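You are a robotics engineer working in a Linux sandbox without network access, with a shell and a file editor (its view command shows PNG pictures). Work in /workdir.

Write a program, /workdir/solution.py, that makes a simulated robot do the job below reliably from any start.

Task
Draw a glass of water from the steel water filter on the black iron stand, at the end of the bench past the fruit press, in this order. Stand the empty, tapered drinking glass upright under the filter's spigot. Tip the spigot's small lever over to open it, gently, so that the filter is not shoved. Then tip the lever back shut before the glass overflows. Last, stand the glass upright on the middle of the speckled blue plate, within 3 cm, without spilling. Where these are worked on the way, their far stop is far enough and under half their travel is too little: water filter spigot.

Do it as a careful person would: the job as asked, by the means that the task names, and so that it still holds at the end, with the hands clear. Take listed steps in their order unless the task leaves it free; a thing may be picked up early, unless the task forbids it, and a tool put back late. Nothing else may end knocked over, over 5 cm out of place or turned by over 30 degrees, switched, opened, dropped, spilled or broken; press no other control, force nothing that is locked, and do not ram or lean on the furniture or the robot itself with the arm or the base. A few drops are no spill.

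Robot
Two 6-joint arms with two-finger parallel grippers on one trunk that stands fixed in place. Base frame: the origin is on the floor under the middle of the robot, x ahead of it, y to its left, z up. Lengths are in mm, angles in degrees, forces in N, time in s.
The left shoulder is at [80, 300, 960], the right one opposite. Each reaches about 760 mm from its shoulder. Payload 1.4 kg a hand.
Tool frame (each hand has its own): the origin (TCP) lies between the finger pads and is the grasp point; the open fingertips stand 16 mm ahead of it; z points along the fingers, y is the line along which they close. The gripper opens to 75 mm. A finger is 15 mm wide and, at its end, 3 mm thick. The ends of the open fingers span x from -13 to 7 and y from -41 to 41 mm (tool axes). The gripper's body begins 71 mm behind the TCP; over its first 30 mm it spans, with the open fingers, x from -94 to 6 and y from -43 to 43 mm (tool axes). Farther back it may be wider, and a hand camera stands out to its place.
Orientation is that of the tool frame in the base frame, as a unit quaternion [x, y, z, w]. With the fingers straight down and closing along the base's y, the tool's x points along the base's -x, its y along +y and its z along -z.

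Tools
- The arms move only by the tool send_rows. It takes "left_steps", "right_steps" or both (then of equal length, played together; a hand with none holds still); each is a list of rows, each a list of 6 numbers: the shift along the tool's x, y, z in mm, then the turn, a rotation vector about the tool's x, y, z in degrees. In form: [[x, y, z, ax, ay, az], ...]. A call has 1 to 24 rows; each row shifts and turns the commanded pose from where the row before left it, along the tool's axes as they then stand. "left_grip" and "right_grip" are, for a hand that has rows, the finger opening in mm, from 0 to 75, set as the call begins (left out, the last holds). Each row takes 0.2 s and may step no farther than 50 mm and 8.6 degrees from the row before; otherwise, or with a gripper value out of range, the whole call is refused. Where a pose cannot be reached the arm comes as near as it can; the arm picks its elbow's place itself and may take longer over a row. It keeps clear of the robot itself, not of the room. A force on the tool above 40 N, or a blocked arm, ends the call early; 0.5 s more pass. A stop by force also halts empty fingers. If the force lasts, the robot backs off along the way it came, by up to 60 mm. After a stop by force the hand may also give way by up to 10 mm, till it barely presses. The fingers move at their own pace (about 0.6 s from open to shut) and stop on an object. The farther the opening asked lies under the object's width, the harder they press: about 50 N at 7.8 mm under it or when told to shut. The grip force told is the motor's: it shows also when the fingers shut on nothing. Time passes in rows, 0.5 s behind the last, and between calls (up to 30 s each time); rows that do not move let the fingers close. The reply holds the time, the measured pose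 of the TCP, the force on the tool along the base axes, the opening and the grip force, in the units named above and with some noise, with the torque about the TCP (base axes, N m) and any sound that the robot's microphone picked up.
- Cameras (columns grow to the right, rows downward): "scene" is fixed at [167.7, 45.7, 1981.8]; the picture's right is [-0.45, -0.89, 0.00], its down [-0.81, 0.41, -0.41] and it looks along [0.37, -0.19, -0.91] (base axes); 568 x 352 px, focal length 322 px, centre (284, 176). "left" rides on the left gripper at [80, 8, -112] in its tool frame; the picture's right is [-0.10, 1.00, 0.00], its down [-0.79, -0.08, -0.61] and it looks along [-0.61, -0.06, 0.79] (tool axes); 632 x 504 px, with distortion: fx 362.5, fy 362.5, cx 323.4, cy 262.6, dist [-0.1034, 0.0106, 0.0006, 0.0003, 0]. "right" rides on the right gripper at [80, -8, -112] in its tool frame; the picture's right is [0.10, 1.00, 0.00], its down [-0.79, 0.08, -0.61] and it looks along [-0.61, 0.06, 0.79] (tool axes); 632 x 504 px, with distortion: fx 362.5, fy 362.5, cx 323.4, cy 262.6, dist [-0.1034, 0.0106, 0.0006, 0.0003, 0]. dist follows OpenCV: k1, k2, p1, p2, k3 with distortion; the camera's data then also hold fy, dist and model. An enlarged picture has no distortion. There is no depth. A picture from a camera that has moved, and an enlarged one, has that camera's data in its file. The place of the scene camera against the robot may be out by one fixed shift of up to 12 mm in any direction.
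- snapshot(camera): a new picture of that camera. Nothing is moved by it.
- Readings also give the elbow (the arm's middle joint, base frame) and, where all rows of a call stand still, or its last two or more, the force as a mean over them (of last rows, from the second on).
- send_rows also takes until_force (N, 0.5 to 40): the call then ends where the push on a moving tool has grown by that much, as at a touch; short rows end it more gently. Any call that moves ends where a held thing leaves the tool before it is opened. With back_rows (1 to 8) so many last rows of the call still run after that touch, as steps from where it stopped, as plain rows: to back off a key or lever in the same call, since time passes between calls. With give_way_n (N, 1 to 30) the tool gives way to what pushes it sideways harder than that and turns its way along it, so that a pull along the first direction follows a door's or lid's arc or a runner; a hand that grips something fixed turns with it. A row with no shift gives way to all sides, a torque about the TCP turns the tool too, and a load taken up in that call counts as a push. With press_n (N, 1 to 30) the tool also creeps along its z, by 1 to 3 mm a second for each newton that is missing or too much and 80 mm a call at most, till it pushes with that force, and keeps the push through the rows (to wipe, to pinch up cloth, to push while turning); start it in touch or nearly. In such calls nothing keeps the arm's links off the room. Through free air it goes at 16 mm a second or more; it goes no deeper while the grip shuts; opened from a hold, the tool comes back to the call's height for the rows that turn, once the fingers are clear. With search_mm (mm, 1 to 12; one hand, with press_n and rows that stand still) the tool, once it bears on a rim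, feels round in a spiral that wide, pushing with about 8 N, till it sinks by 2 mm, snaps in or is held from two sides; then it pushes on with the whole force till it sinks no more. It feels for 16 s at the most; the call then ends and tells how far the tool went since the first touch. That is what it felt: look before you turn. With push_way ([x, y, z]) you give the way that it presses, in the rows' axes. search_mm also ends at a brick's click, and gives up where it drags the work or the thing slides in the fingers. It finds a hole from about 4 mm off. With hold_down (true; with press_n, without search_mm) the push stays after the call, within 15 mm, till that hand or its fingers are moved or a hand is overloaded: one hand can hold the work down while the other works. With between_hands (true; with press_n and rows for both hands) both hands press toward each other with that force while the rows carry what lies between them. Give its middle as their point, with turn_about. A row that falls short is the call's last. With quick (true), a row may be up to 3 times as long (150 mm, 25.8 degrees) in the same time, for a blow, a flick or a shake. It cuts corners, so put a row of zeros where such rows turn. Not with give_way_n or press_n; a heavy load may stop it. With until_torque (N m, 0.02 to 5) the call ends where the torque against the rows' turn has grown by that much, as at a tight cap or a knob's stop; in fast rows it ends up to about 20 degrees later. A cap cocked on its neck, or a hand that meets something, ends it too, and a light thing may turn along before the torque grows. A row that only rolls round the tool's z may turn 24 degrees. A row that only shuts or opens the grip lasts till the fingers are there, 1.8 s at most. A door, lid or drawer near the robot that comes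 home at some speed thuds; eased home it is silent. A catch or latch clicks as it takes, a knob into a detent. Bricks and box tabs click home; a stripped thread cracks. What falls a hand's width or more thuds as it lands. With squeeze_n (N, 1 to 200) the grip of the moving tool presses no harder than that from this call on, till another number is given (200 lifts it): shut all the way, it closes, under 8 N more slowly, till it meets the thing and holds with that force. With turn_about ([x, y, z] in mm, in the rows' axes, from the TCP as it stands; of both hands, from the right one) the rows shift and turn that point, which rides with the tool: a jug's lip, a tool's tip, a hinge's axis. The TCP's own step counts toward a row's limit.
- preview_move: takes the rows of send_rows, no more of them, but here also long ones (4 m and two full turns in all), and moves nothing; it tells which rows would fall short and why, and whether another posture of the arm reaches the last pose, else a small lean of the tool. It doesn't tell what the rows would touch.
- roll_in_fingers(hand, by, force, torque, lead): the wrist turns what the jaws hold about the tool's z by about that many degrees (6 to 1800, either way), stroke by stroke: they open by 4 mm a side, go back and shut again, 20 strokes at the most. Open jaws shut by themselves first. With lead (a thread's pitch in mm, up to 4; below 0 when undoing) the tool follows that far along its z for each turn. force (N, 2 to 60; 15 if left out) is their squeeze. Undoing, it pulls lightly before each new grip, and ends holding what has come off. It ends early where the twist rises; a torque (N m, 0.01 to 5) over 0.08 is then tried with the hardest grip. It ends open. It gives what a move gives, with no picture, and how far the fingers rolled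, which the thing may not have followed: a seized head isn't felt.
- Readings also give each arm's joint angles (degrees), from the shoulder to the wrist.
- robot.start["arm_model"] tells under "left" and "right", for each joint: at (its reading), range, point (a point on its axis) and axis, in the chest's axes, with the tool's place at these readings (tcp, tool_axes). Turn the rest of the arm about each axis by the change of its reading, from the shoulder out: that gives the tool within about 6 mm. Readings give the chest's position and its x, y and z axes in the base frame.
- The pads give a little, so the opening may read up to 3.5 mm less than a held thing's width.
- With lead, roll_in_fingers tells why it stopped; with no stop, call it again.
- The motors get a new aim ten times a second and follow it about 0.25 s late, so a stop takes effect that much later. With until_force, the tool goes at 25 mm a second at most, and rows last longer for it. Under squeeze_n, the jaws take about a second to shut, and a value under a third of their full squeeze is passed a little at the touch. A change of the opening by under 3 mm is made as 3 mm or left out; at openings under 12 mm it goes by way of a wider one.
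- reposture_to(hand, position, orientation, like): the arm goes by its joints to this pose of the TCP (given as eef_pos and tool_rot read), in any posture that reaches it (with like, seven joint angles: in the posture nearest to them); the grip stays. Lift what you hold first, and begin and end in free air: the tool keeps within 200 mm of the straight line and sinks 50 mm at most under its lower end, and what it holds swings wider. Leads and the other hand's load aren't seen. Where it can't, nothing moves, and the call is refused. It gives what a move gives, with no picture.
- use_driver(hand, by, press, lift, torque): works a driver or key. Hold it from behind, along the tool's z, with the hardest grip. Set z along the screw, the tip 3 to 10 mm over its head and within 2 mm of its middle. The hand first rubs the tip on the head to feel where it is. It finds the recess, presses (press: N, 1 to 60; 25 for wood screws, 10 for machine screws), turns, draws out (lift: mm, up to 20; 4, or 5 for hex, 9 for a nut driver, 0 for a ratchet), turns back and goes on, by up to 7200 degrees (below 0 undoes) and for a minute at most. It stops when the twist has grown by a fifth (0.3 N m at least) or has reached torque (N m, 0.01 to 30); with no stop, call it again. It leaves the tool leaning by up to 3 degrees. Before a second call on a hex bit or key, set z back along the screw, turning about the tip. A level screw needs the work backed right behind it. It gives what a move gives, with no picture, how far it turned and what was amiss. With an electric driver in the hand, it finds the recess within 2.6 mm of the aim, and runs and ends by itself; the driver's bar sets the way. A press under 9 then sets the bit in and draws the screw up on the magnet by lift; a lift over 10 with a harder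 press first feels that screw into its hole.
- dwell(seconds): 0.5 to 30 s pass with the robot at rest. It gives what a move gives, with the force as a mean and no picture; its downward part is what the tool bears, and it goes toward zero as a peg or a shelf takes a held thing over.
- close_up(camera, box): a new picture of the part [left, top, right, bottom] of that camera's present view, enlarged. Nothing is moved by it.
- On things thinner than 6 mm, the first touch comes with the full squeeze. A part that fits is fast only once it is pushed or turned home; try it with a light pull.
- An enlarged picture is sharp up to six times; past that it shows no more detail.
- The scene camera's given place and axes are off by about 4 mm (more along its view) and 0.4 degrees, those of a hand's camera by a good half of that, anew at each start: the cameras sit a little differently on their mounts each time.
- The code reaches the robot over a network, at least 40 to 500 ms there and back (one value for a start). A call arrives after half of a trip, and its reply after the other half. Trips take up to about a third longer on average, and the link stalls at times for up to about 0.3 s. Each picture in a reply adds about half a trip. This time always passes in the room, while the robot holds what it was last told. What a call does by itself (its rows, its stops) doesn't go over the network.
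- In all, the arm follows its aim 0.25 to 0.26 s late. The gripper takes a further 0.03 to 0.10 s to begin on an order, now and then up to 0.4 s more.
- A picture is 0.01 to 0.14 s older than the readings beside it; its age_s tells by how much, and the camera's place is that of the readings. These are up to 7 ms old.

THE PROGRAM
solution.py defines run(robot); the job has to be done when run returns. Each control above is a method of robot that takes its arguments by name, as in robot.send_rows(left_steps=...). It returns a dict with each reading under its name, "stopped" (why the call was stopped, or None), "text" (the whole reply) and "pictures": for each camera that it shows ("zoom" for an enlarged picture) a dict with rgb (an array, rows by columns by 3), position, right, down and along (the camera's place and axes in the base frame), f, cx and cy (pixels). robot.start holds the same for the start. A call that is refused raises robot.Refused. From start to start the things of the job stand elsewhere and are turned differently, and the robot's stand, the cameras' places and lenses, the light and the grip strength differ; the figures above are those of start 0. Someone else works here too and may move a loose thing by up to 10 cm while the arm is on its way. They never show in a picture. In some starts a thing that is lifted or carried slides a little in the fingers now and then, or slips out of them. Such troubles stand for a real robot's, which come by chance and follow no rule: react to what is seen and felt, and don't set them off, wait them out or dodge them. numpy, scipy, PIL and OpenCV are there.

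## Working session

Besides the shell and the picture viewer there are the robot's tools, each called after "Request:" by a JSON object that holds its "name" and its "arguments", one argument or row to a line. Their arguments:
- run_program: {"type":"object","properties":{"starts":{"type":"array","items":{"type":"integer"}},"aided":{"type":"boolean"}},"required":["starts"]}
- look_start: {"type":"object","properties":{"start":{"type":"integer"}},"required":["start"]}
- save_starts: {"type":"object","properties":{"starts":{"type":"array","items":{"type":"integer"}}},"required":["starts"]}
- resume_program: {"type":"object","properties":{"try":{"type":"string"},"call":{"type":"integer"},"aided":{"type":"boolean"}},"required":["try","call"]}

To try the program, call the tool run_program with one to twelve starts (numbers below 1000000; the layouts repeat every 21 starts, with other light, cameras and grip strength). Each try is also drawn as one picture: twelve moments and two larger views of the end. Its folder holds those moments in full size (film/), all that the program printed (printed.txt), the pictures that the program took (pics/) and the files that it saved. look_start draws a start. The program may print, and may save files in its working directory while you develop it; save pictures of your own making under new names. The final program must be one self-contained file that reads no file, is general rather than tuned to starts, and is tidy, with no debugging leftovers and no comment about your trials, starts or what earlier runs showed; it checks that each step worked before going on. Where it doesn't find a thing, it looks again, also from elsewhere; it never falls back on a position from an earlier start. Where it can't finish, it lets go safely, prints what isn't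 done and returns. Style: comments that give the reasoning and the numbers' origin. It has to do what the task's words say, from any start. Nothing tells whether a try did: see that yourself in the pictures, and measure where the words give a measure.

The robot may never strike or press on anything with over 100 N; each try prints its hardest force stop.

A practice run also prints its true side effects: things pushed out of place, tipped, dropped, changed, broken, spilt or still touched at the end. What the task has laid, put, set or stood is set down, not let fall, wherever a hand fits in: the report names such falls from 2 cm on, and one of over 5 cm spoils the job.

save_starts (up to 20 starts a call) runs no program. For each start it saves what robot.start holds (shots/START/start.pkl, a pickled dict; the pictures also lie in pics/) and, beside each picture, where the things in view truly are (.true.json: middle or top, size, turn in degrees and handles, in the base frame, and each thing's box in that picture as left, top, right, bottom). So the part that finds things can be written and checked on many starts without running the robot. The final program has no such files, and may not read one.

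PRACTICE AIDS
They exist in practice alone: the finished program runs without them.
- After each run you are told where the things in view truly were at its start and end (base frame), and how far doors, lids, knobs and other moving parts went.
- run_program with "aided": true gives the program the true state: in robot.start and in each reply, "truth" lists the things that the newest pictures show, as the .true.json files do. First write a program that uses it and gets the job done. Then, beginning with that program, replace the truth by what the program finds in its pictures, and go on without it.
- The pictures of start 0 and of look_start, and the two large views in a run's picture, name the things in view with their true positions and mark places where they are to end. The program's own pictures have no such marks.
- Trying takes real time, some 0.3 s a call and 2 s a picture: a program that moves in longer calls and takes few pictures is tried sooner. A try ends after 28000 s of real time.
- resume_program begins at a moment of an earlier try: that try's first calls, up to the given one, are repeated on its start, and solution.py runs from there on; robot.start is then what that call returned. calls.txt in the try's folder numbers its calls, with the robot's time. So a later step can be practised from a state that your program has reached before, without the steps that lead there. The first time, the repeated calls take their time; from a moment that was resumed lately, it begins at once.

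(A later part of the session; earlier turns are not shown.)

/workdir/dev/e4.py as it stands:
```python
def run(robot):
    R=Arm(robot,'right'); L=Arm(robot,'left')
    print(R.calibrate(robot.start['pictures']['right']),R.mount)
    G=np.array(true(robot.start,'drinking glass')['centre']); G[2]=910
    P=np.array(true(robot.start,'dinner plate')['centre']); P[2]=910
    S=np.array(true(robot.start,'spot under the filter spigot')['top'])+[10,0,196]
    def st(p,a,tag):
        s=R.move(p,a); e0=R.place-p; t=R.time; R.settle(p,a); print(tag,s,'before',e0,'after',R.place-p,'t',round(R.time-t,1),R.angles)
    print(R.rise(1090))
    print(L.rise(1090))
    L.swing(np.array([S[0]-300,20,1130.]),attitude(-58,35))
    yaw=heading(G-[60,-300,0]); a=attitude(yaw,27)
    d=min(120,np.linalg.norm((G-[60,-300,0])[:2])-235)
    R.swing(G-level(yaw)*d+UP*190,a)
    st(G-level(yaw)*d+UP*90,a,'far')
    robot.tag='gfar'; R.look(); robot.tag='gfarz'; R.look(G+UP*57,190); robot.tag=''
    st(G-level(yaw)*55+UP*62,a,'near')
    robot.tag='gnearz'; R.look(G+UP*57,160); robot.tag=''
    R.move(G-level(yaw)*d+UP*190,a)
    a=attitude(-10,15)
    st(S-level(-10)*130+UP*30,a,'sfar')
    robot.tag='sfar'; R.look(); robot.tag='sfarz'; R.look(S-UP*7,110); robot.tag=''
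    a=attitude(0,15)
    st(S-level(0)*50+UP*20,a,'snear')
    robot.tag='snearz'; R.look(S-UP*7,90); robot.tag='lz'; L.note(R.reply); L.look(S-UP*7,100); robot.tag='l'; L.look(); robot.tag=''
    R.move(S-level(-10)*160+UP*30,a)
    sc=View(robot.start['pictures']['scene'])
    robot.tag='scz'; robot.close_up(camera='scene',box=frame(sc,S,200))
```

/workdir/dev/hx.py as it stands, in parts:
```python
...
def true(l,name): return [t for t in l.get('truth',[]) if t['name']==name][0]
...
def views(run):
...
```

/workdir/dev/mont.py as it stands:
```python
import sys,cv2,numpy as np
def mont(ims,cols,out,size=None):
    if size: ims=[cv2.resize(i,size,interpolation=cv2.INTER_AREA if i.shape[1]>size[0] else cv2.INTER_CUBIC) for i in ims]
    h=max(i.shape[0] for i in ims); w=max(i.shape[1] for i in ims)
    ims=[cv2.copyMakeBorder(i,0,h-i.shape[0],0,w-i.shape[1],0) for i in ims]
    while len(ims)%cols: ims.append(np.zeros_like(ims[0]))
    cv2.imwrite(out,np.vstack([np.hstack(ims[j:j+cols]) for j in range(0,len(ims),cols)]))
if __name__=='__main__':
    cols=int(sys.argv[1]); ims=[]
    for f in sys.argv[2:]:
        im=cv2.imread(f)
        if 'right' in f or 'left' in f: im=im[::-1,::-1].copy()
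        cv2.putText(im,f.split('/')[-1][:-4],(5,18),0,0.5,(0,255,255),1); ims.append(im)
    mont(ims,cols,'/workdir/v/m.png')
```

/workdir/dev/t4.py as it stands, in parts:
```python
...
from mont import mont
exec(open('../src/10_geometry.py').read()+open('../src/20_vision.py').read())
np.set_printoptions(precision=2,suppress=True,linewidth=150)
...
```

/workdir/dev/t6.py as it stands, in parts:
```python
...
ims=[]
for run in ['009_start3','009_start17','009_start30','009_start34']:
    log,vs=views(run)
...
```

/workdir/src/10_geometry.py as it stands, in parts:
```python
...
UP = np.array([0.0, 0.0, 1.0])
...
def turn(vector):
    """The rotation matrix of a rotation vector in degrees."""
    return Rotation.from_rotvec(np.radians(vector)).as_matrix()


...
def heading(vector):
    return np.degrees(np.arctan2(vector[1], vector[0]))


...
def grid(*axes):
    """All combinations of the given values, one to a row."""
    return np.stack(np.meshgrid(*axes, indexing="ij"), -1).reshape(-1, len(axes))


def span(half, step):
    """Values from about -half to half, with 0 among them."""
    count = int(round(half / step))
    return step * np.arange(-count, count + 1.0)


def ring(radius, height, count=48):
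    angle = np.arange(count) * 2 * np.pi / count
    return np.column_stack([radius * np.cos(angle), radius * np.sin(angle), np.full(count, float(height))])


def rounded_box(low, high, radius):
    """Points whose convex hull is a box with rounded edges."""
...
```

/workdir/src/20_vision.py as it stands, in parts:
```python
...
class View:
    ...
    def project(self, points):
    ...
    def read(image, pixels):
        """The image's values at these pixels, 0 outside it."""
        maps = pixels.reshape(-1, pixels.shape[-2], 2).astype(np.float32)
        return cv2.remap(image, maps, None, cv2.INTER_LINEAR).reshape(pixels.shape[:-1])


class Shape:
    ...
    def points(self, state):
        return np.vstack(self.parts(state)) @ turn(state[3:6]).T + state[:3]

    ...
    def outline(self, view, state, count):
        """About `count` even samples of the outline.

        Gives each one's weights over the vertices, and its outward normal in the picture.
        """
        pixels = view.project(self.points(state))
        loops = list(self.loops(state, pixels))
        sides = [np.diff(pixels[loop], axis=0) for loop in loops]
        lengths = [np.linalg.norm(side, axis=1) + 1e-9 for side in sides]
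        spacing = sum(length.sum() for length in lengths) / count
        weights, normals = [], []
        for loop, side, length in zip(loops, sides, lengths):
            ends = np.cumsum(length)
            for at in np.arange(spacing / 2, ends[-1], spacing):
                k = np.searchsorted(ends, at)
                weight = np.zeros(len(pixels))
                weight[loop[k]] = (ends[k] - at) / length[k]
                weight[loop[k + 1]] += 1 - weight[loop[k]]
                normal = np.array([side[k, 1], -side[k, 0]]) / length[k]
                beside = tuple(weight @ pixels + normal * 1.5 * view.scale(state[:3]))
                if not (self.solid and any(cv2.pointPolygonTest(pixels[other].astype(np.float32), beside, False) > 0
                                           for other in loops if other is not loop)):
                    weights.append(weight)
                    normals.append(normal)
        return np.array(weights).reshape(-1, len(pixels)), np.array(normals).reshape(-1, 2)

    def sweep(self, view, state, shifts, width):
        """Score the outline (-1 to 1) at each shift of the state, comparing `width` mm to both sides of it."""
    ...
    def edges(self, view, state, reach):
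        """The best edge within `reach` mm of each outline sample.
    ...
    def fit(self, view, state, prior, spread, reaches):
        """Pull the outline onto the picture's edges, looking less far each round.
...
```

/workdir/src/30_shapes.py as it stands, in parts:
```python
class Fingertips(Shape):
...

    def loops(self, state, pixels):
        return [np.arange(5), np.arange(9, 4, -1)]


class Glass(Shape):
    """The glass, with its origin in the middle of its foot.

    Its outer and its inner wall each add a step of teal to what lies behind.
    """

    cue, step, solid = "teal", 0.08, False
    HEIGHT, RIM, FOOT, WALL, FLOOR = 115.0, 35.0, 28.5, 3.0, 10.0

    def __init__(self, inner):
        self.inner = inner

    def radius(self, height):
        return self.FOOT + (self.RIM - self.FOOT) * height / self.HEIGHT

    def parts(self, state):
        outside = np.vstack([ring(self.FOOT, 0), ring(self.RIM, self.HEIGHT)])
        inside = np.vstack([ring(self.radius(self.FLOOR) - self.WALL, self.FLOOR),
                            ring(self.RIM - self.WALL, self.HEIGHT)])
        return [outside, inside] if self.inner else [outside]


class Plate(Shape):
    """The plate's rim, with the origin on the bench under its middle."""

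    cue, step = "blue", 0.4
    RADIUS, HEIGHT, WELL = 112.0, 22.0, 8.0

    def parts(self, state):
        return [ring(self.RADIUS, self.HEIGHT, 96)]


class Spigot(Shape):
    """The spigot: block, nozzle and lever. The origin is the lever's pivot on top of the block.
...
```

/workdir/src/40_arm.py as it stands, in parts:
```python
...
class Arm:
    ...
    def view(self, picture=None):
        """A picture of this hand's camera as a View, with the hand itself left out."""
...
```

View /workdir/v/m.png

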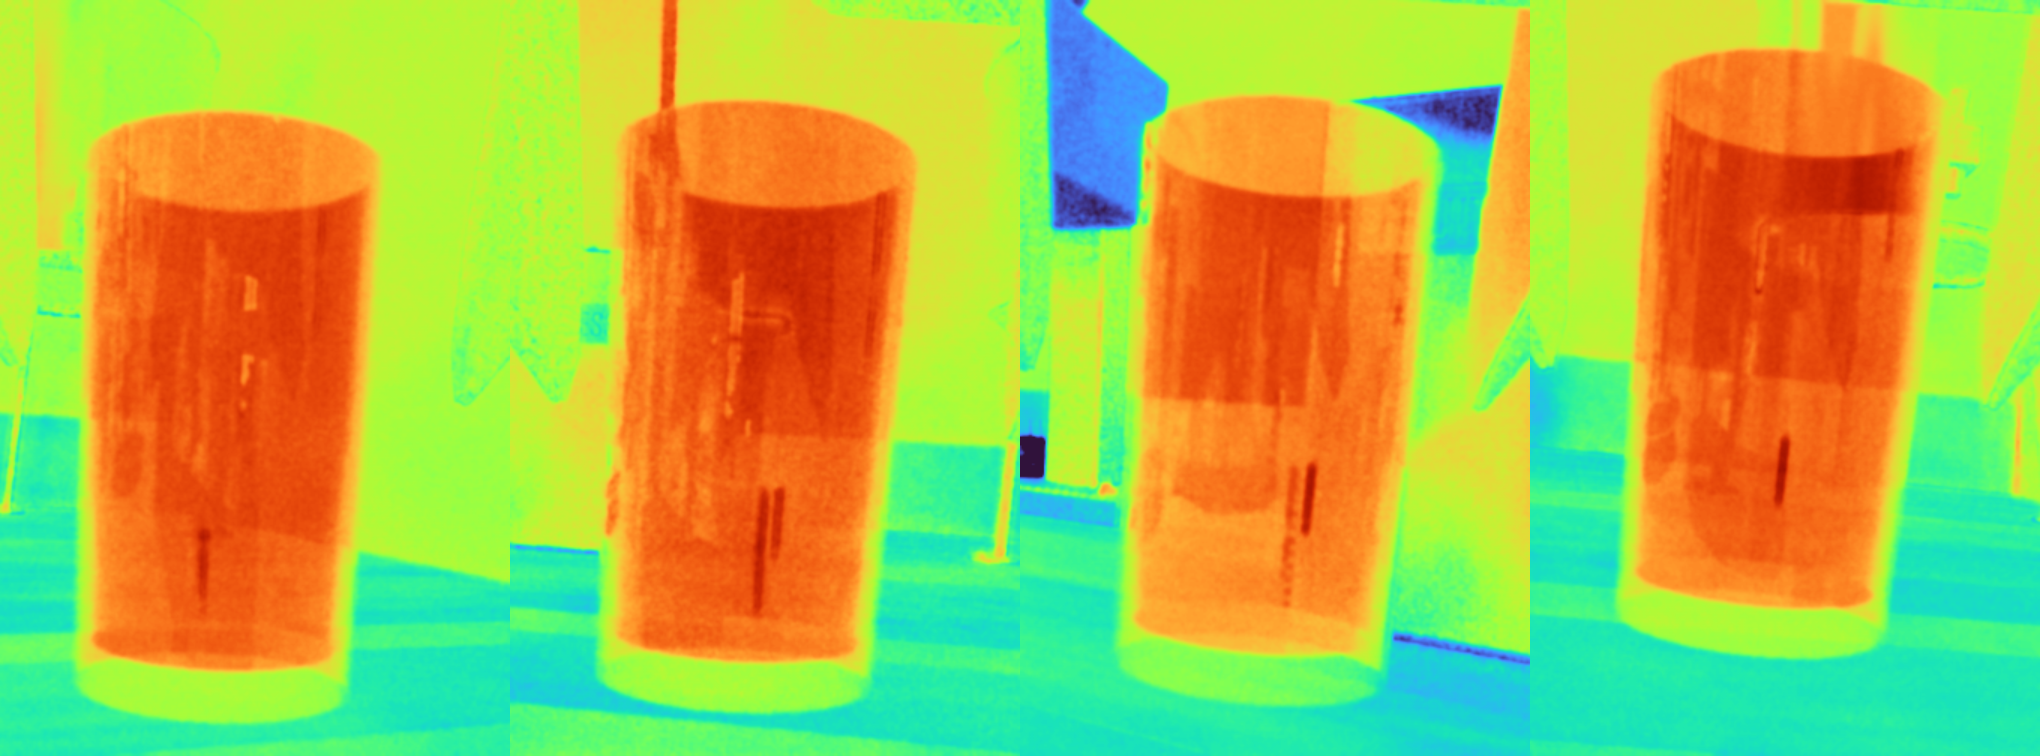

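```bash
cd /workdir; python - <<'E'
import re
p='src/20_vision.py'; s=open(p).read()
s=s.replace("def loops(self, state, pixels):","def loops(self, view, state, pixels):").replace("loops = list(self.loops(state, pixels))","loops = list(self.loops(view, state, pixels))")
open(p,'w').write(s)
p='src/30_shapes.py'; s=open(p).read()
s=s.replace("def loops(self, state, pixels):","def loops(self, view, state, pixels):")
a=s.index("class Glass"); b=s.index("class Plate")
s=s[:a]+'''class Glass(Shape):
    """The glass, with its origin in the middle of its foot.

    Each wall adds a step of teal to what lies behind it, so there are edges
    along the outline, the rim's lower arc and the inner floor's lower arc.
    """

    cue, step, solid = "teal", 0.08, False
    HEIGHT, RIM, FOOT, WALL, FLOOR = 115.0, 35.0, 28.5, 3.0, 8.0

    def radius(self, height):
        return self.FOOT + (self.RIM - self.FOOT) * height / self.HEIGHT

    def parts(self, state):
        return [np.vstack([ring(self.FOOT, 0), ring(self.RIM, self.HEIGHT)]),
                ring(self.RIM - self.WALL / 2, self.HEIGHT), ring(self.radius(self.FLOOR) - self.WALL, self.FLOOR)]

    def loops(self, view, state, pixels):
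        eye = turn(state[3:6]).T @ (view.origin - state[:3])
        near = int(round(heading(eye) / 7.5)) + np.arange(-8, 9)
        rim = near if eye[2] > self.HEIGHT else near + 24
        return [next(super().loops(view, state, pixels)), 96 + rim[::1 if eye[2] > self.HEIGHT else -1] % 48,
                144 + near[::-1] % 48]


'''+s[b:]
open(p,'w').write(s)
E
cd dev; cat > t5.py <<'E'
from hx import *
class G2(Glass):
    def parts(s,st):
        rim,foot,rin,fr,floor=st[6:11]
        return [np.vstack([ring(foot,0),ring(rim,115)]),ring(rin,115),ring(fr,floor)]
def drawn(v,g,st):
    im=v.rgb[:,:,::-1].astype('uint8').copy()
    w,n=g.outline(v,st,100)
    for u,d in zip(v.project(w@g.points(st)),n):
        cv2.line(im,tuple(np.round(u).astype(int).tolist()),tuple(np.round(u+5*d).astype(int).tolist()),(0,255,0),1)
    return im
ims=[]
for run in ['009_start3','009_start17','009_start30','009_start34']:
    log,vs=views(run)
    G=np.array(true(log[0][1],'drinking glass')['centre']); G[2]=910
    for v in vs:
        if v.tag in('gfarz','gnearz'):
            g=Glass(); st=np.r_[G,0,0,0]
            sh=grid(span(24,2),span(24,2),span(30,6))@v.axes
            sc=g.sweep(v,st,sh,1.5); st[:3]+=sh[sc.argmax()]
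            s1,q=g.fit(v,st,np.r_[G,0,0,0],[30,30,30,4,4,0],(5,4,3,2,1.2,0.8))
            g2=G2(); p=np.r_[s1,35,28.5,33.5,26,8]
            s2,q2=g2.fit(v,p,p,[30,30,30,4,4,0,3,3,0,3,3],(2,1.5,1,0.7,0.5))
            print(run,v.tag,round(sc.max(),2),s1[:3]-G,s1[3:5],round(q,2),'|',s2[:3]-G,s2[3:5],np.round(s2[6:],2),round(q2,2))
            ims.append(drawn(v,g2,s2)[::-1,::-1])
mont(ims,4,'/workdir/v/m.png')
E
python t5.py
```

```text
009_start3 gfarz 0.78 [  0.3   3.3 -12.1] [-1.4  3.1] 0.9 | [ -0.3   3.4 -12.2] [-1.4  3.2] [35.  28.1 33.5 25.5  8.1] 0.93
009_start3 gnearz 0.74 [ 1.6  2.  -9.8] [-1.4  3. ] 0.96 | [ 1.8  2.3 -9.9] [-1.3  2.9] [35.3 28.1 33.5 26.3  8.3] 0.95
009_start17 gfarz 0.8 [ 0.7 -3.2 -8.2] [-1.6  1.4] 0.8 | [ 1.  -3.4 -8.2] [-1.7  1.3] [35.  28.9 33.5 25.8  8. ] 0.84
009_start17 gnearz 0.71 [ 1.2 -0.4 -8.8] [-1.5  1.6] 0.77 | [ 1.6 -0.2 -9. ] [-1.6  1.3] [35.5 28.4 33.5 27.   8.4] 0.84
009_start30 gfarz 0.83 [ 2.2 -1.2 -8.4] [-0.1  1.1] 0.84 | [ 1.7 -2.  -8.5] [-0.4  1. ] [35.  27.7 33.5 25.2  8.1] 0.88
009_start30 gnearz 0.82 [ 2.8 -0.1 -6.8] [-0.1  1.1] 0.82 | [ 3.2  0.1 -6.9] [-0.   0.9] [35.6 28.4 33.5 25.3  8. ] 0.78
009_start34 gfarz 0.8 [1.3 3.1 2.6] [ 1.  -0.3] 0.78 | [1.8 2.9 2.6] [ 1.1 -0.5] [35.6 28.8 33.5 25.5  7.9] 0.93
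009_start34 gnearz 0.85 [-1.3  1.   2.2] [0.9 0.1] 0.89 | [3.2 0.7 1.9] [ 0.9 -1.4] [35.7 29.  33.5 26.8  8.2] 0.95
```

View /workdir/v/m.png

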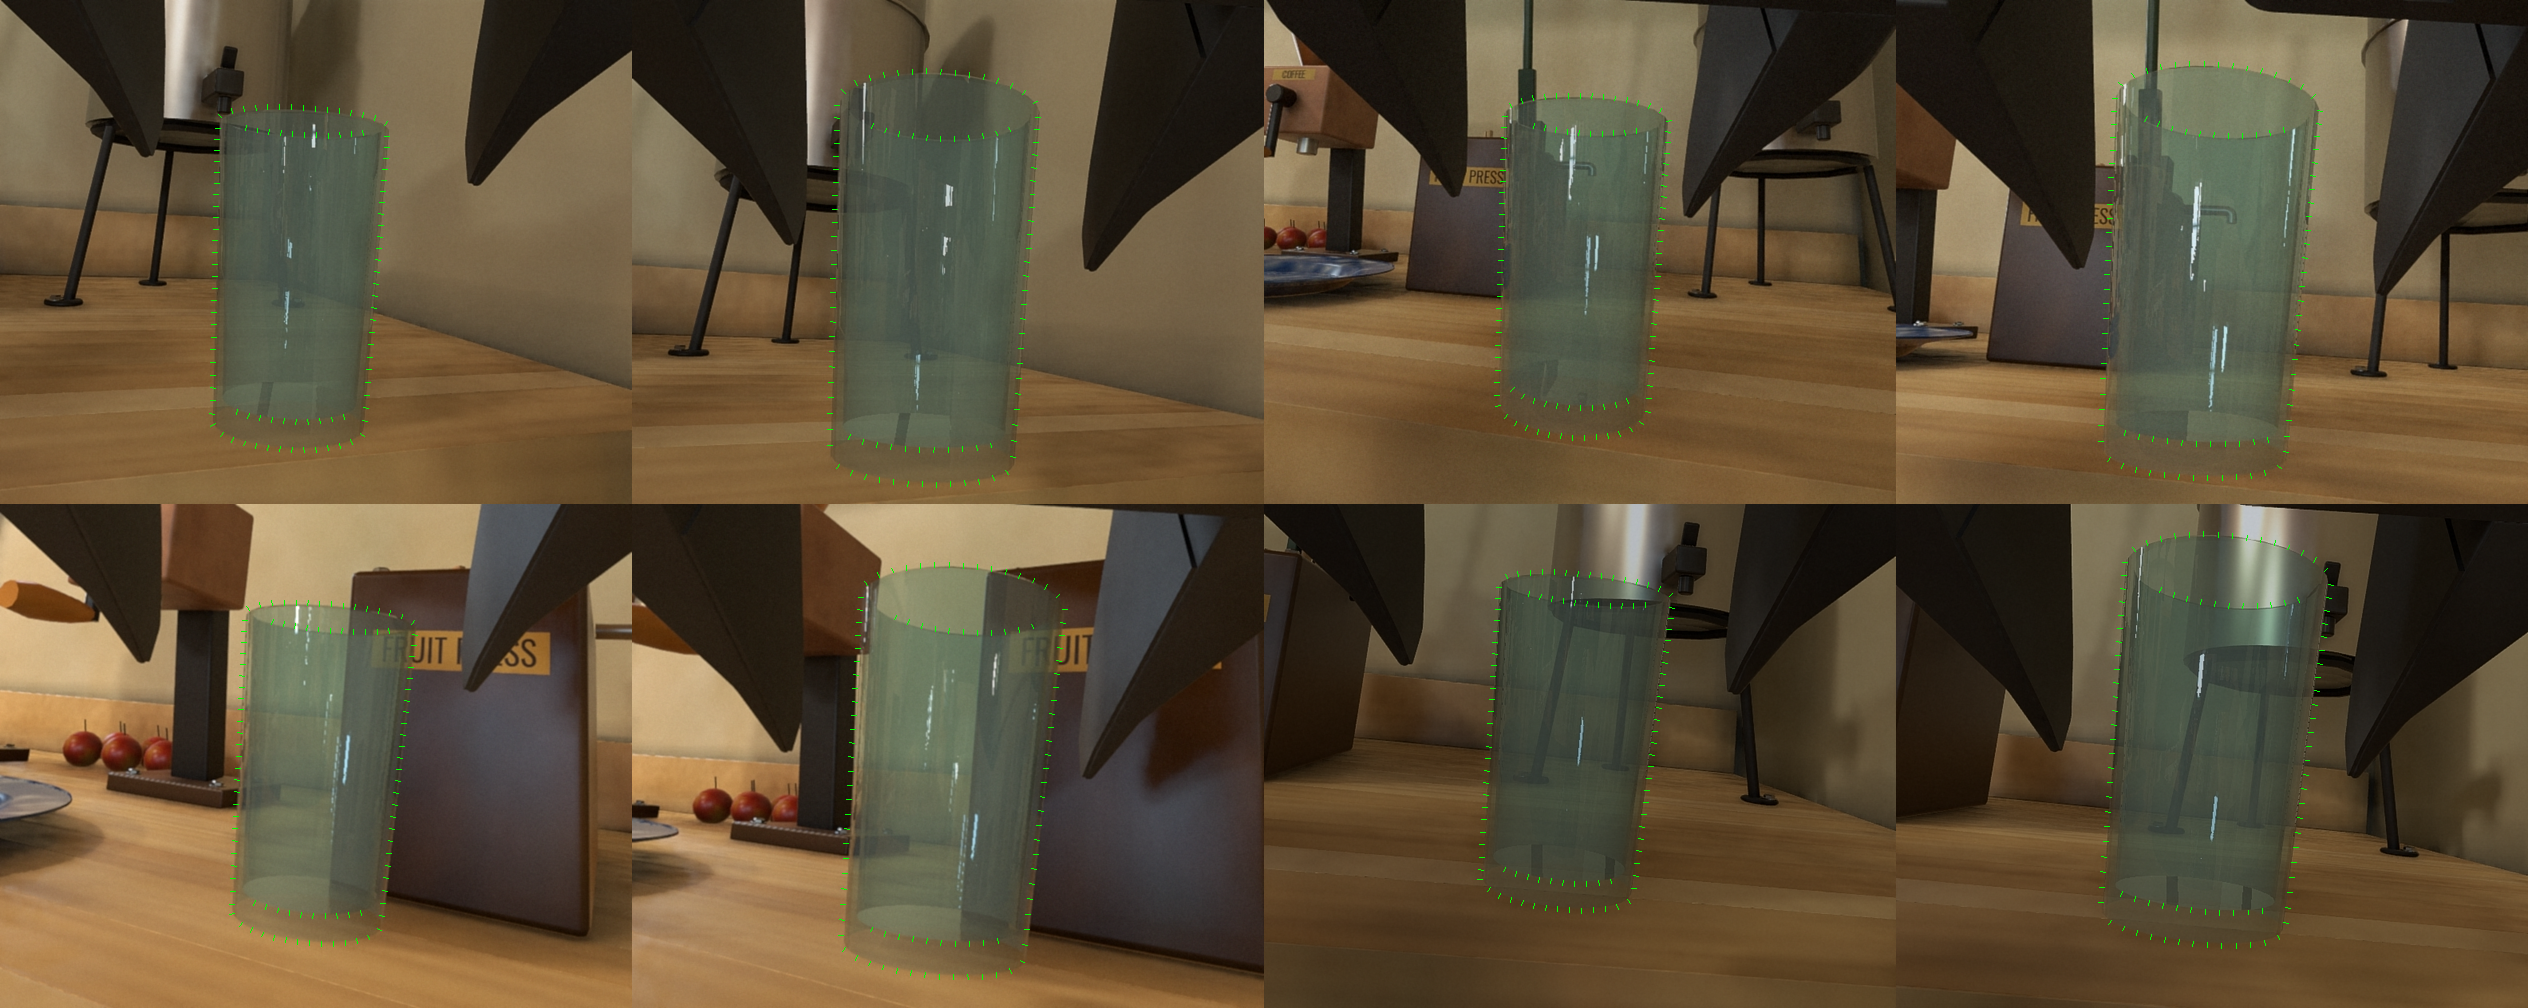

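```bash
cd /workdir; sed -i 's/HEIGHT, RIM, FOOT, WALL, FLOOR = 115.0, 35.0, 28.5, 3.0, 8.0/HEIGHT, RIM, FOOT, WALL, FLOOR = 115.0, 35.5, 28.6, 3.0, 8.0/' src/30_shapes.py
cd dev; cat >> hx.py <<'E'
def drawn(v,g,st,im=None,col=(0,255,0),n=100):
    im=v.rgb[:,:,::-1].astype('uint8').copy() if im is None else im
    w,n=g.outline(v,st,n)
    for u,d in zip(v.project(w@g.points(st)),n):
        cv2.line(im,tuple(np.round(u).astype(int).tolist()),tuple(np.round(u+5*d).astype(int).tolist()),col,1)
    return im
E
cat > t7.py <<'E'
from hx import *
ims=[]
for run in ['009_start3','009_start17','009_start30','009_start34']:
    log,vs=views(run)
    S=np.array(true(log[0][1],'spot under the filter spigot')['top'])+[10,0,196]
    for v in vs:
        if v.tag in('sfarz','snearz','lz','scz'):
            if v.tag=='lz' and run[-2:]=='t3': print([t for t in v.truth if 'filter' in t['name']])
            g=Spigot(); st=np.r_[S,0,0,0,-25]
            sh=grid(span(36,2),span(36,2),span(24,8))@v.axes
            sc=g.sweep(v,st,sh,1.5); st[:3]+=sh[sc.argmax()]
            s1,q=g.fit(v,st,st.copy(),[10,10,10,3,3,3,0],(3,2,1.2,0.8))
            print(run,v.tag,round(sc.max(),2),s1[:3]-S,s1[3:],round(q,2))
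            im=np.clip(v.rgb[:,:,::-1]*2,0,255).astype('uint8')
            im=drawn(v,g,s1,im)
            ims.append(im if v.cam=='scene' else im[::-1,::-1])
mont(ims,4,'/workdir/v/m.png')
E
python t7.py
```

```text
009_start3 sfarz 0.78 [  2.1   3.4 -12.4] [ -1.    0.5   2.3 -25. ] 0.64
009_start3 snearz 0.78 [ 0.5  1.  -9.1] [ -1.8   5.8   0.6 -25. ] 0.54
[{'name': 'spot under the filter spigot', 'top': [685.0, -500.0, 910.0], 'size': [30.0, 30.0], 'yaw': -90.0}, {'name': 'water filter spigot', 'centre': [690.0, -500.0, 1116.0], 'moves': 'turns', 'axis': [0.0, 1.0, 0.0], 'pivot': [695.0, -500.0, 1106.0], 'now': -0.0, 'shut_open': [0.0, 50.0]}, {'name': 'water filter', 'centre': [805.0, -500.0, 1154.0], 'size': [200.0, 250.0, 170.0], 'yaw': -90.0, 'tilt': 0, 'foot_top_z': [1069.0, 1239.0]}, {'name': 'top tank of the filter', 'centre': [830.0, -500.0, 1296.0], 'size': [210.0, 210.0, 128.0], 'yaw': -90.0, 'tilt': 0, 'foot_top_z': [1231.0, 1360.0]}]
009_start3 lz 0.37 [-34.   13.5  34.1] [  0.4   0.1  -1.7 -25. ] 0.18
009_start3 scz 0.86 [ 4.8  2.7 16.5] [  1.9   2.3  -1.6 -25. ] 0.81
009_start17 sfarz 0.82 [  5.9  -0.4 -12.4] [ -0.7   2.    2.5 -25. ] 0.72
009_start17 snearz 0.81 [10.   1.1 -8.6] [ -1.8   0.1   7.9 -25. ] 0.81
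009_start17 lz 0.89 [33.9 -4.2 20.6] [ -0.9  -0.2   3.6 -25. ] 0.65
009_start17 scz 0.96 [-1.4 -5.1  8.1] [  5.8   0.    0.3 -25. ] 0.91
009_start30 sfarz 0.87 [  9.7  -0.1 -10.7] [  0.7   1.5   1.2 -25. ] 0.74
009_start30 snearz 0.89 [ 5.3 -0.1 -9. ] [ -0.1   2.4   1.7 -25. ] 0.67
009_start30 lz 0.89 [  9.3 -16.1 -13.2] [  1.5   0.9  -2.7 -25. ] 0.76
009_start30 scz 0.93 [-0.6 -3.3 11.8] [  4.9  -0.8   0.4 -25. ] 0.92
009_start34 sfarz 0.87 [ 5.8 -1.3  5.2] [  1.1  -1.    2.7 -25. ] 0.73
009_start34 snearz 0.91 [-9.1 -1.4  1.3] [ -0.    5.1   4.3 -25. ] 0.66
009_start34 lz 0.81 [ 18.3 -13.8  11.7] [  1.3  -0.7  -0.6 -25. ] 0.71
009_start34 scz 0.96 [  0.8  -2.9 -12.2] [  1.2  -2.8   1.4 -25. ] 0.69
```

View /workdir/v/m.png

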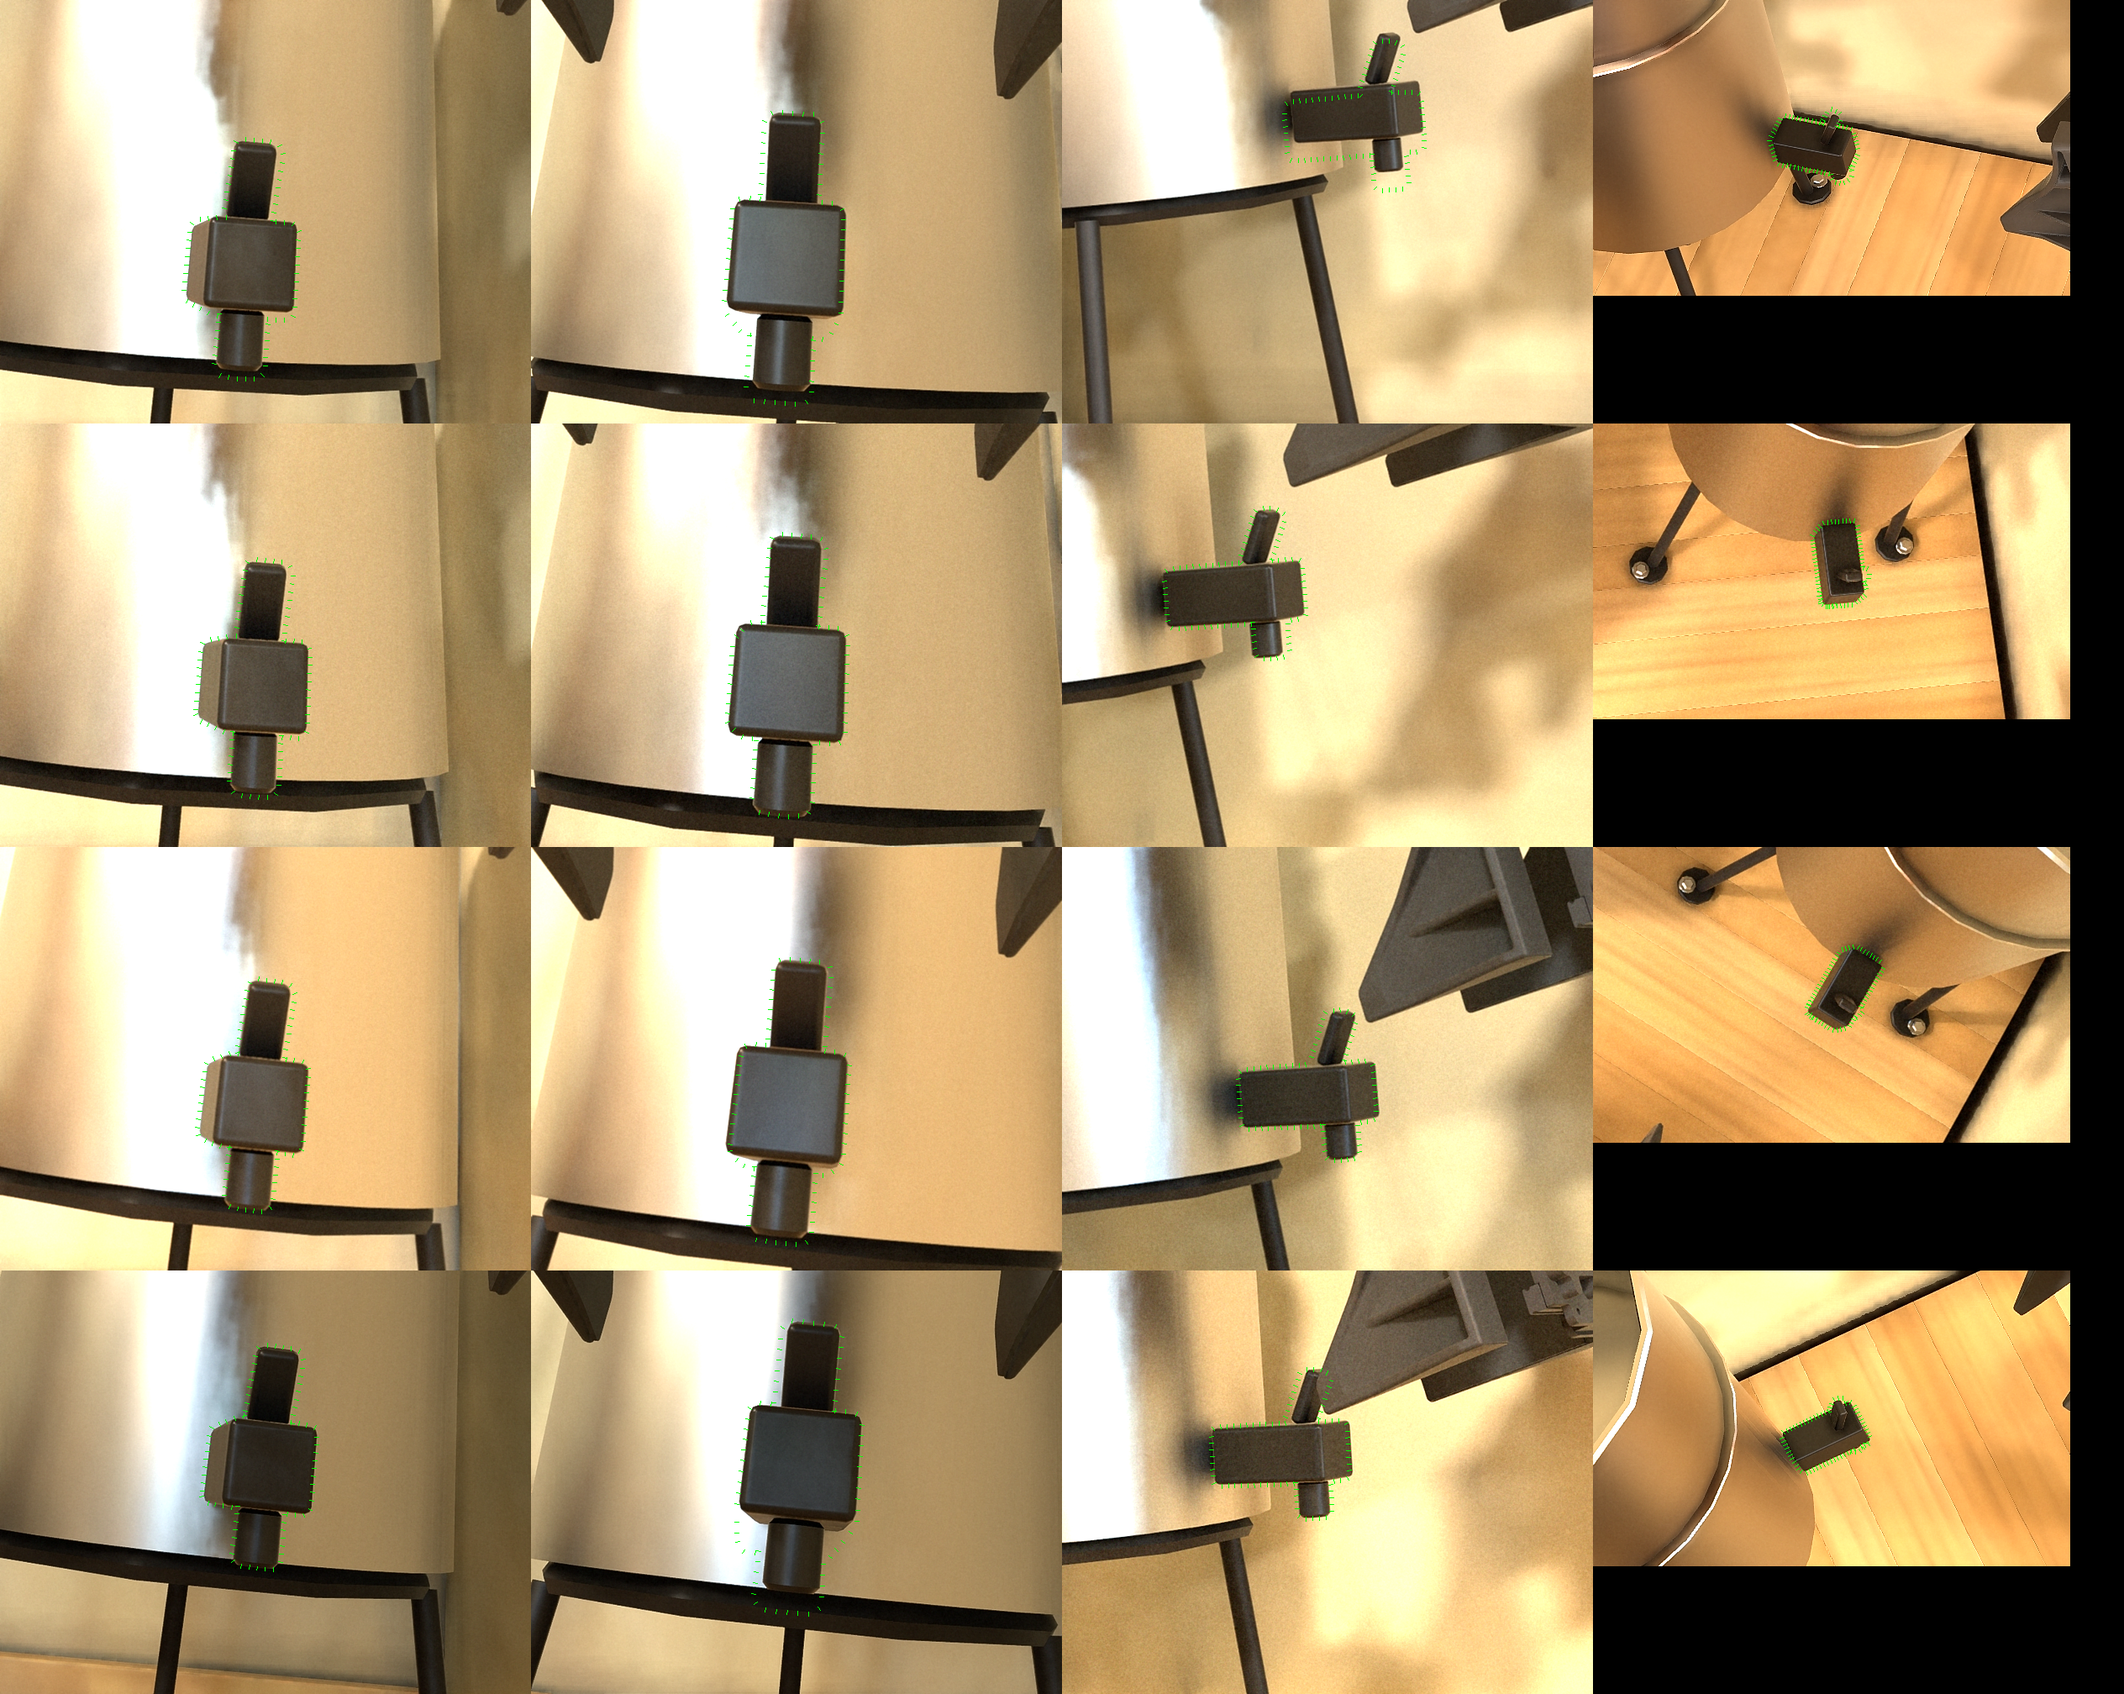

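```bash
cd /workdir/dev; cat > t8.py <<'E'
from hx import *
from scipy.optimize import least_squares
names='front back halfw top bottom nx nr nb lt lw ll l0 rr rl'.split()
D=np.array([-15,35,11,0,-22,-5,6,-36,3.5,5.5,22,0,1.5,1.5])
class S2(Spigot):
    def __init__(s,d):
        front,back,hw,top,bot,nx,nr,nb,lt,lw,ll,l0,rr,rl=d
        s.BLOCK=rounded_box((front,-hw,bot),(back,hw,top),rr)
        s.NOZZLE=np.vstack([ring(nr,bot,20),ring(nr,nb+1,20),ring(nr-1,nb,20)])+[nx,0,0]
        s.LEVER=rounded_box((-lt,-lw,l0),(lt,lw,ll),rl)
V=[];St=[];Ss=[]
for run in ['009_start3','009_start17','009_start30','009_start34']:
    log,vs=views(run)
    S=np.array(true(log[0][1],'spot under the filter spigot')['top'])+[10,0,196]
    for v in vs:
        if v.tag in('sfarz','snearz','lz','scz'):
            g=S2(D); st=np.r_[S,0,0,0,-25]
            sh=grid(span(60,2),span(60,2),span(24,8) if v.tag!='snearz' else np.array([0,4.,8]))@v.axes
            sc=g.sweep(v,st,sh,1.5); st[:3]+=sh[sc.argmax()]
            s1,q=g.fit(v,st,st.copy(),[10,10,10,3,2,2,0],(3,2,1.2,0.8))
            V.append(v);St.append(s1);Ss.append(S)
St=np.array(St); free=[0,1,3,4,5,6,7,8,9,10,11,12,13]
for it,reach in enumerate((1.5,1.2,1,0.8,0.6,0.6)):
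    E=[S2(D).edges(v,s,reach) for v,s in zip(V,St)]
    def res(x):
        d=D.copy(); d[free]=x[:len(free)]; g=S2(d); P=x[len(free):].reshape(-1,6); o=[]
        for v,p,(w,n,f,k),S in zip(V,P,E,Ss):
            o.append(((v.project(w@g.points(np.r_[p,-25]))-f)*n).sum(1)*np.sqrt(k)/0.7)
            o.append(p[3:]/(0.3 if v.cam=='scene' else 2))
        o.append((d-D)/3); o.append([(d[0]+15)*3])
        return np.concatenate(o)
    r=least_squares(res,np.r_[D[free],St[:,:6].ravel()],loss='cauchy',max_nfev=8)
    D[free]=r.x[:len(free)]; St[:,:6]=r.x[len(free):].reshape(-1,6)
    print({k:round(x,2) for k,x in zip(names,D.tolist())},round(r.cost))
ims=[]
for v,s,S in zip(V,St,Ss):
    print(v.tag,s[:3]-S,s[3:6],round(S2(D).fit(v,s,s,[1,1,1,1,1,1,0],(0.6,))[1],2))
    im=drawn(v,S2(D),s,np.clip(v.rgb[:,:,::-1]*2,0,255).astype('uint8'))
    c=v.project(s[:3]-UP*7).astype(int); c=np.clip(c,[130,170],v.size-[130,170]); im=im[c[1]-170:c[1]+170,c[0]-130:c[0]+130]
    ims.append(im if v.cam=='scene' else im[::-1,::-1])
mont(ims,8,'/workdir/v/m.png')
E
time python t8.py
```

```text
{'front': -14.86, 'back': 34.91, 'halfw': 11.0, 'top': 0.18, 'bottom': -21.52, 'nx': -3.77, 'nr': 5.65, 'nb': -36.08, 'lt': 2.97, 'lw': 5.5, 'll': 21.84, 'l0': 0.51, 'rr': 0.97, 'rl': 1.63} 741
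{'front': -15.29, 'back': 34.17, 'halfw': 11.0, 'top': -0.2, 'bottom': -21.34, 'nx': -3.38, 'nr': 5.66, 'nb': -36.13, 'lt': 3.17, 'lw': 5.5, 'll': 21.6, 'l0': 0.75, 'rr': 0.3, 'rl': 1.72} 557
{'front': -14.32, 'back': 33.31, 'halfw': 11.0, 'top': -0.41, 'bottom': -20.94, 'nx': -3.18, 'nr': 5.5, 'nb': -35.44, 'lt': 2.81, 'lw': 5.41, 'll': 20.6, 'l0': 0.23, 'rr': 1.05, 'rl': 1.76} 427
{'front': -14.44, 'back': 33.29, 'halfw': 11.0, 'top': -0.27, 'bottom': -20.79, 'nx': -3.22, 'nr': 5.5, 'nb': -35.36, 'lt': 2.77, 'lw': 5.41, 'll': 20.72, 'l0': 0.41, 'rr': 1.2, 'rl': 1.69} 415
{'front': -14.62, 'back': 32.13, 'halfw': 11.0, 'top': 0.88, 'bottom': -19.41, 'nx': -3.83, 'nr': 5.43, 'nb': -34.04, 'lt': 2.62, 'lw': 5.39, 'll': 21.83, 'l0': 1.49, 'rr': 1.56, 'rl': 1.77} 282
{'front': -14.84, 'back': 31.82, 'halfw': 11.0, 'top': 1.84, 'bottom': -18.37, 'nx': -3.82, 'nr': 5.43, 'nb': -33.05, 'lt': 2.69, 'lw': 5.37, 'll': 22.83, 'l0': 2.51, 'rr': 1.63, 'rl': 1.81} 251
sfarz [ -9.5   5.4 -14.3] [-1.5  2.3  1.1] 0.96
snearz [ -6.5   0.4 -10.9] [-1.8  3.1  0.8] 0.92
lz [-41.5  27.2  36.8] [-2.5 -0.9 -2.5] 0.91
scz [-18.2  43.7  66. ] [-0.2 -0.   0.1] 0.95
sfarz [ -9.5   2.4 -14.3] [-1.7  2.2  0.9] 0.89
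snearz [ -1.8   0.9 -11.1] [-2.1 -2.1  6.4] 0.75
lz [ 4.9 41.1 18.9] [-1.4 -0.2  1.6] 0.84
scz [-19.1  13.8  66.6] [-0.   0.   0.2] 0.95
sfarz [ -8.8   2.8 -13.2] [ 0.1  1.4 -0.4] 0.95
snearz [ -4.7  -0.4 -11.7] [-0.   1.6 -0.7] 0.9
lz [-20.6  31.5 -12. ] [ 0.6  0.8 -1.4] 0.8
scz [-17.7  10.9  64. ] [-0.   0.1  0.1] 0.95
sfarz [-16.1   2.2   0.7] [0.6 0.5 0.7] 0.83
snearz [-11.2  -2.3   0.4] [ 0.2 -0.8  0.7] 0.88
lz [-15.   38.   11.3] [-0.4 -0.9 -0.2] 0.76
scz [-3.6 29.  51.2] [ 1.  -0.6  0.2] 0.9
real	0m6.708s
user	0m10.460s
sys	0m0.268s
```

View /workdir/v/m.png

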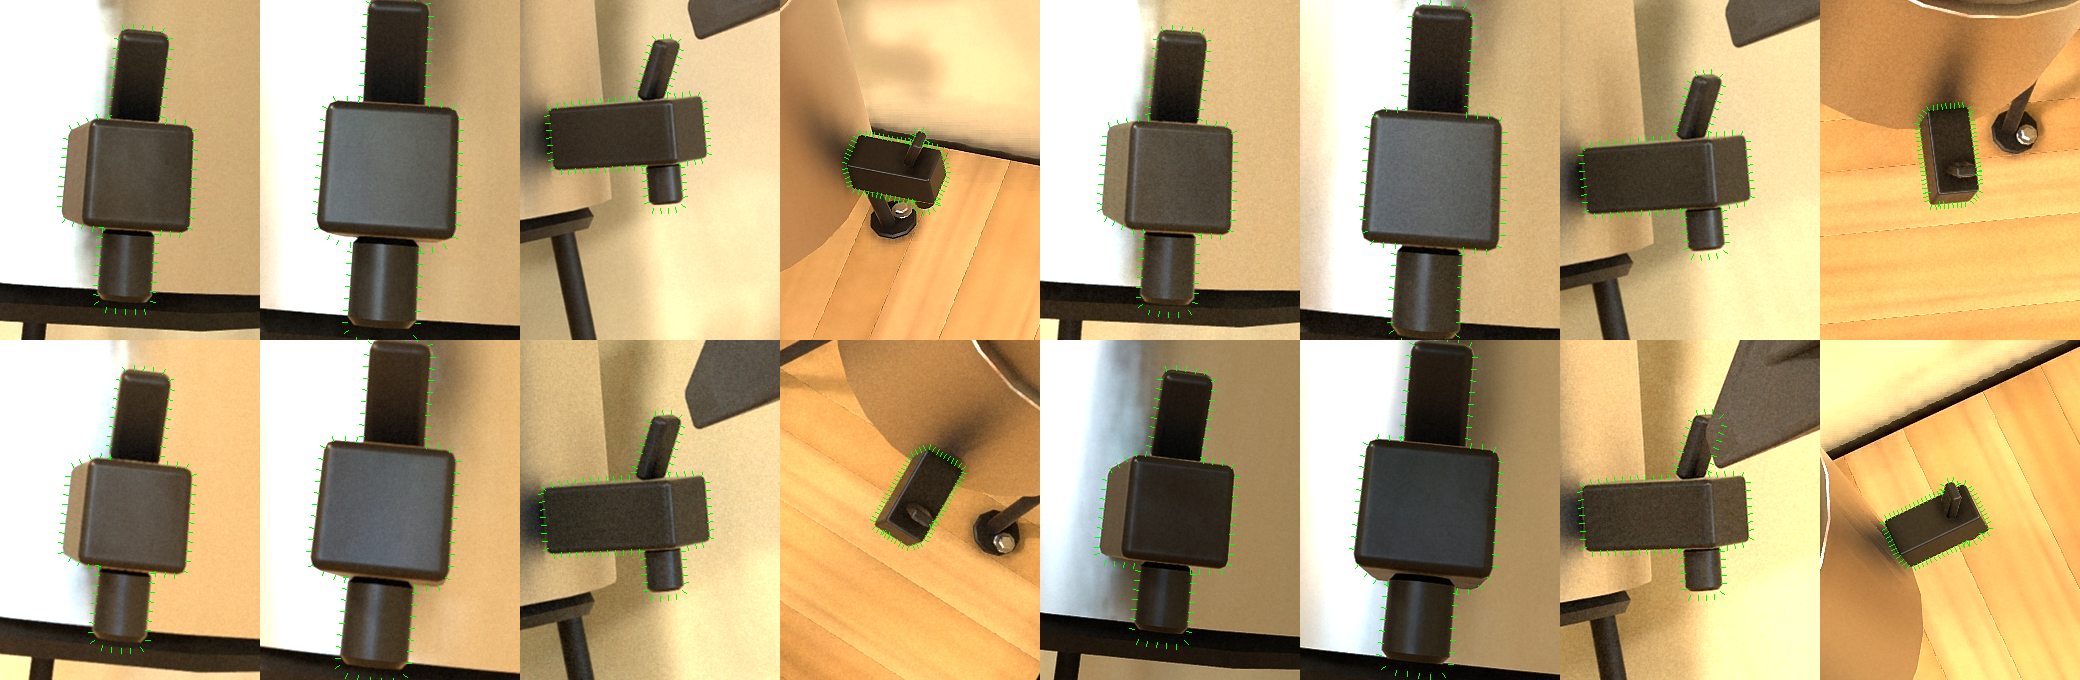

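```bash
cd /workdir/dev; sed -i 's/^D=np.array.*/D=np.array([-15,35,12,0,-22,-3,6,-36,3,6,22,0,1.6,1.8])/; s/free=\[0,1,3.*/free=[0,3,4,5,7,10,11,12,13]/' t8.py; sed -i 's/D\[free\]=r.x\[:len(free)\];/D[free]=r.x[:len(free)]; /; s/d=D.copy(); d\[free\]=x\[:len(free)\];/d=D.copy(); d[free]=x[:len(free)]; d[1]=d[0]+50;/; s/o.append(\[(d\[0\]+15)\*3\])/o.append([(d[0]+15)*1,(d[10]+d[11]-22)*5])/' t8.py; python t8.py
```

```text
{'front': -15.07, 'back': 35.0, 'halfw': 12.0, 'top': -1.05, 'bottom': -23.07, 'nx': -3.36, 'nr': 6.0, 'nb': -36.86, 'lt': 3.0, 'lw': 6.0, 'll': 21.52, 'l0': 0.05, 'rr': 1.69, 'rl': 2.35} 329
{'front': -15.01, 'back': 35.0, 'halfw': 12.0, 'top': -0.53, 'bottom': -22.45, 'nx': -3.18, 'nr': 6.0, 'nb': -36.38, 'lt': 3.0, 'lw': 6.0, 'll': 22.17, 'l0': -0.16, 'rr': 1.62, 'rl': 2.39} 280
{'front': -15.21, 'back': 35.0, 'halfw': 12.0, 'top': -0.58, 'bottom': -22.57, 'nx': -3.52, 'nr': 6.0, 'nb': -36.47, 'lt': 3.0, 'lw': 6.0, 'll': 22.15, 'l0': -0.16, 'rr': 1.66, 'rl': 2.39} 279
{'front': -15.03, 'back': 35.0, 'halfw': 12.0, 'top': -0.54, 'bottom': -22.47, 'nx': -3.2, 'nr': 6.0, 'nb': -36.48, 'lt': 3.0, 'lw': 6.0, 'll': 22.17, 'l0': -0.17, 'rr': 1.61, 'rl': 2.32} 257
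{'front': -15.15, 'back': 35.0, 'halfw': 12.0, 'top': -0.53, 'bottom': -22.5, 'nx': -3.43, 'nr': 6.0, 'nb': -36.5, 'lt': 3.0, 'lw': 6.0, 'll': 22.24, 'l0': -0.24, 'rr': 1.63, 'rl': 2.39} 248
{'front': -15.16, 'back': 35.0, 'halfw': 12.0, 'top': -0.56, 'bottom': -22.51, 'nx': -3.41, 'nr': 6.0, 'nb': -36.53, 'lt': 3.0, 'lw': 6.0, 'll': 22.21, 'l0': -0.21, 'rr': 1.61, 'rl': 2.33} 254
sfarz [ 11.9   2.4 -11.4] [-1.5  2.2  1.2] 0.94
snearz [ 9.2  1.  -6.6] [-1.8  1.9  0.8] 0.9
lz [-15.  -24.2  40.4] [-1.8 -0.9 -1.3] 0.96
scz [ 12.9 -11.6  -2.1] [-0.1 -0.1  0. ] 0.99
sfarz [ 12.1  -1.  -11.9] [-1.6  2.1  1. ] 0.95
snearz [10.6  0.6 -8.4] [-1.9  1.4  0.8] 0.93
lz [35.3 -5.2 21.1] [-0.7 -0.2  2.8] 0.99
scz [ 1.6 -6.5 -0.8] [-1.1  0.1  0.2] 0.99
sfarz [ 12.7  -0.4 -10.2] [ 0.1  1.4 -0.4] 0.94
snearz [10.5  0.3 -7.3] [-0.1  0.3 -0.6] 0.91
lz [  7.7 -15.5 -12.6] [ 2.7  1.4 -0.4] 0.98
scz [ 3.7 -4.9  0. ] [-1.8  0.1  0.1] 0.97
sfarz [ 8.7 -1.6  5.8] [ 0.4 -1.   1.2] 0.93
snearz [ 4.  -1.9  5.7] [ 0.2 -0.6  0.7] 0.91
lz [13.6 -8.5 12.6] [ 1.5 -0.4  0.9] 0.93
scz [  1.5  -5.6 -16.1] [ 0.2 -1.6  0.7] 0.97
```

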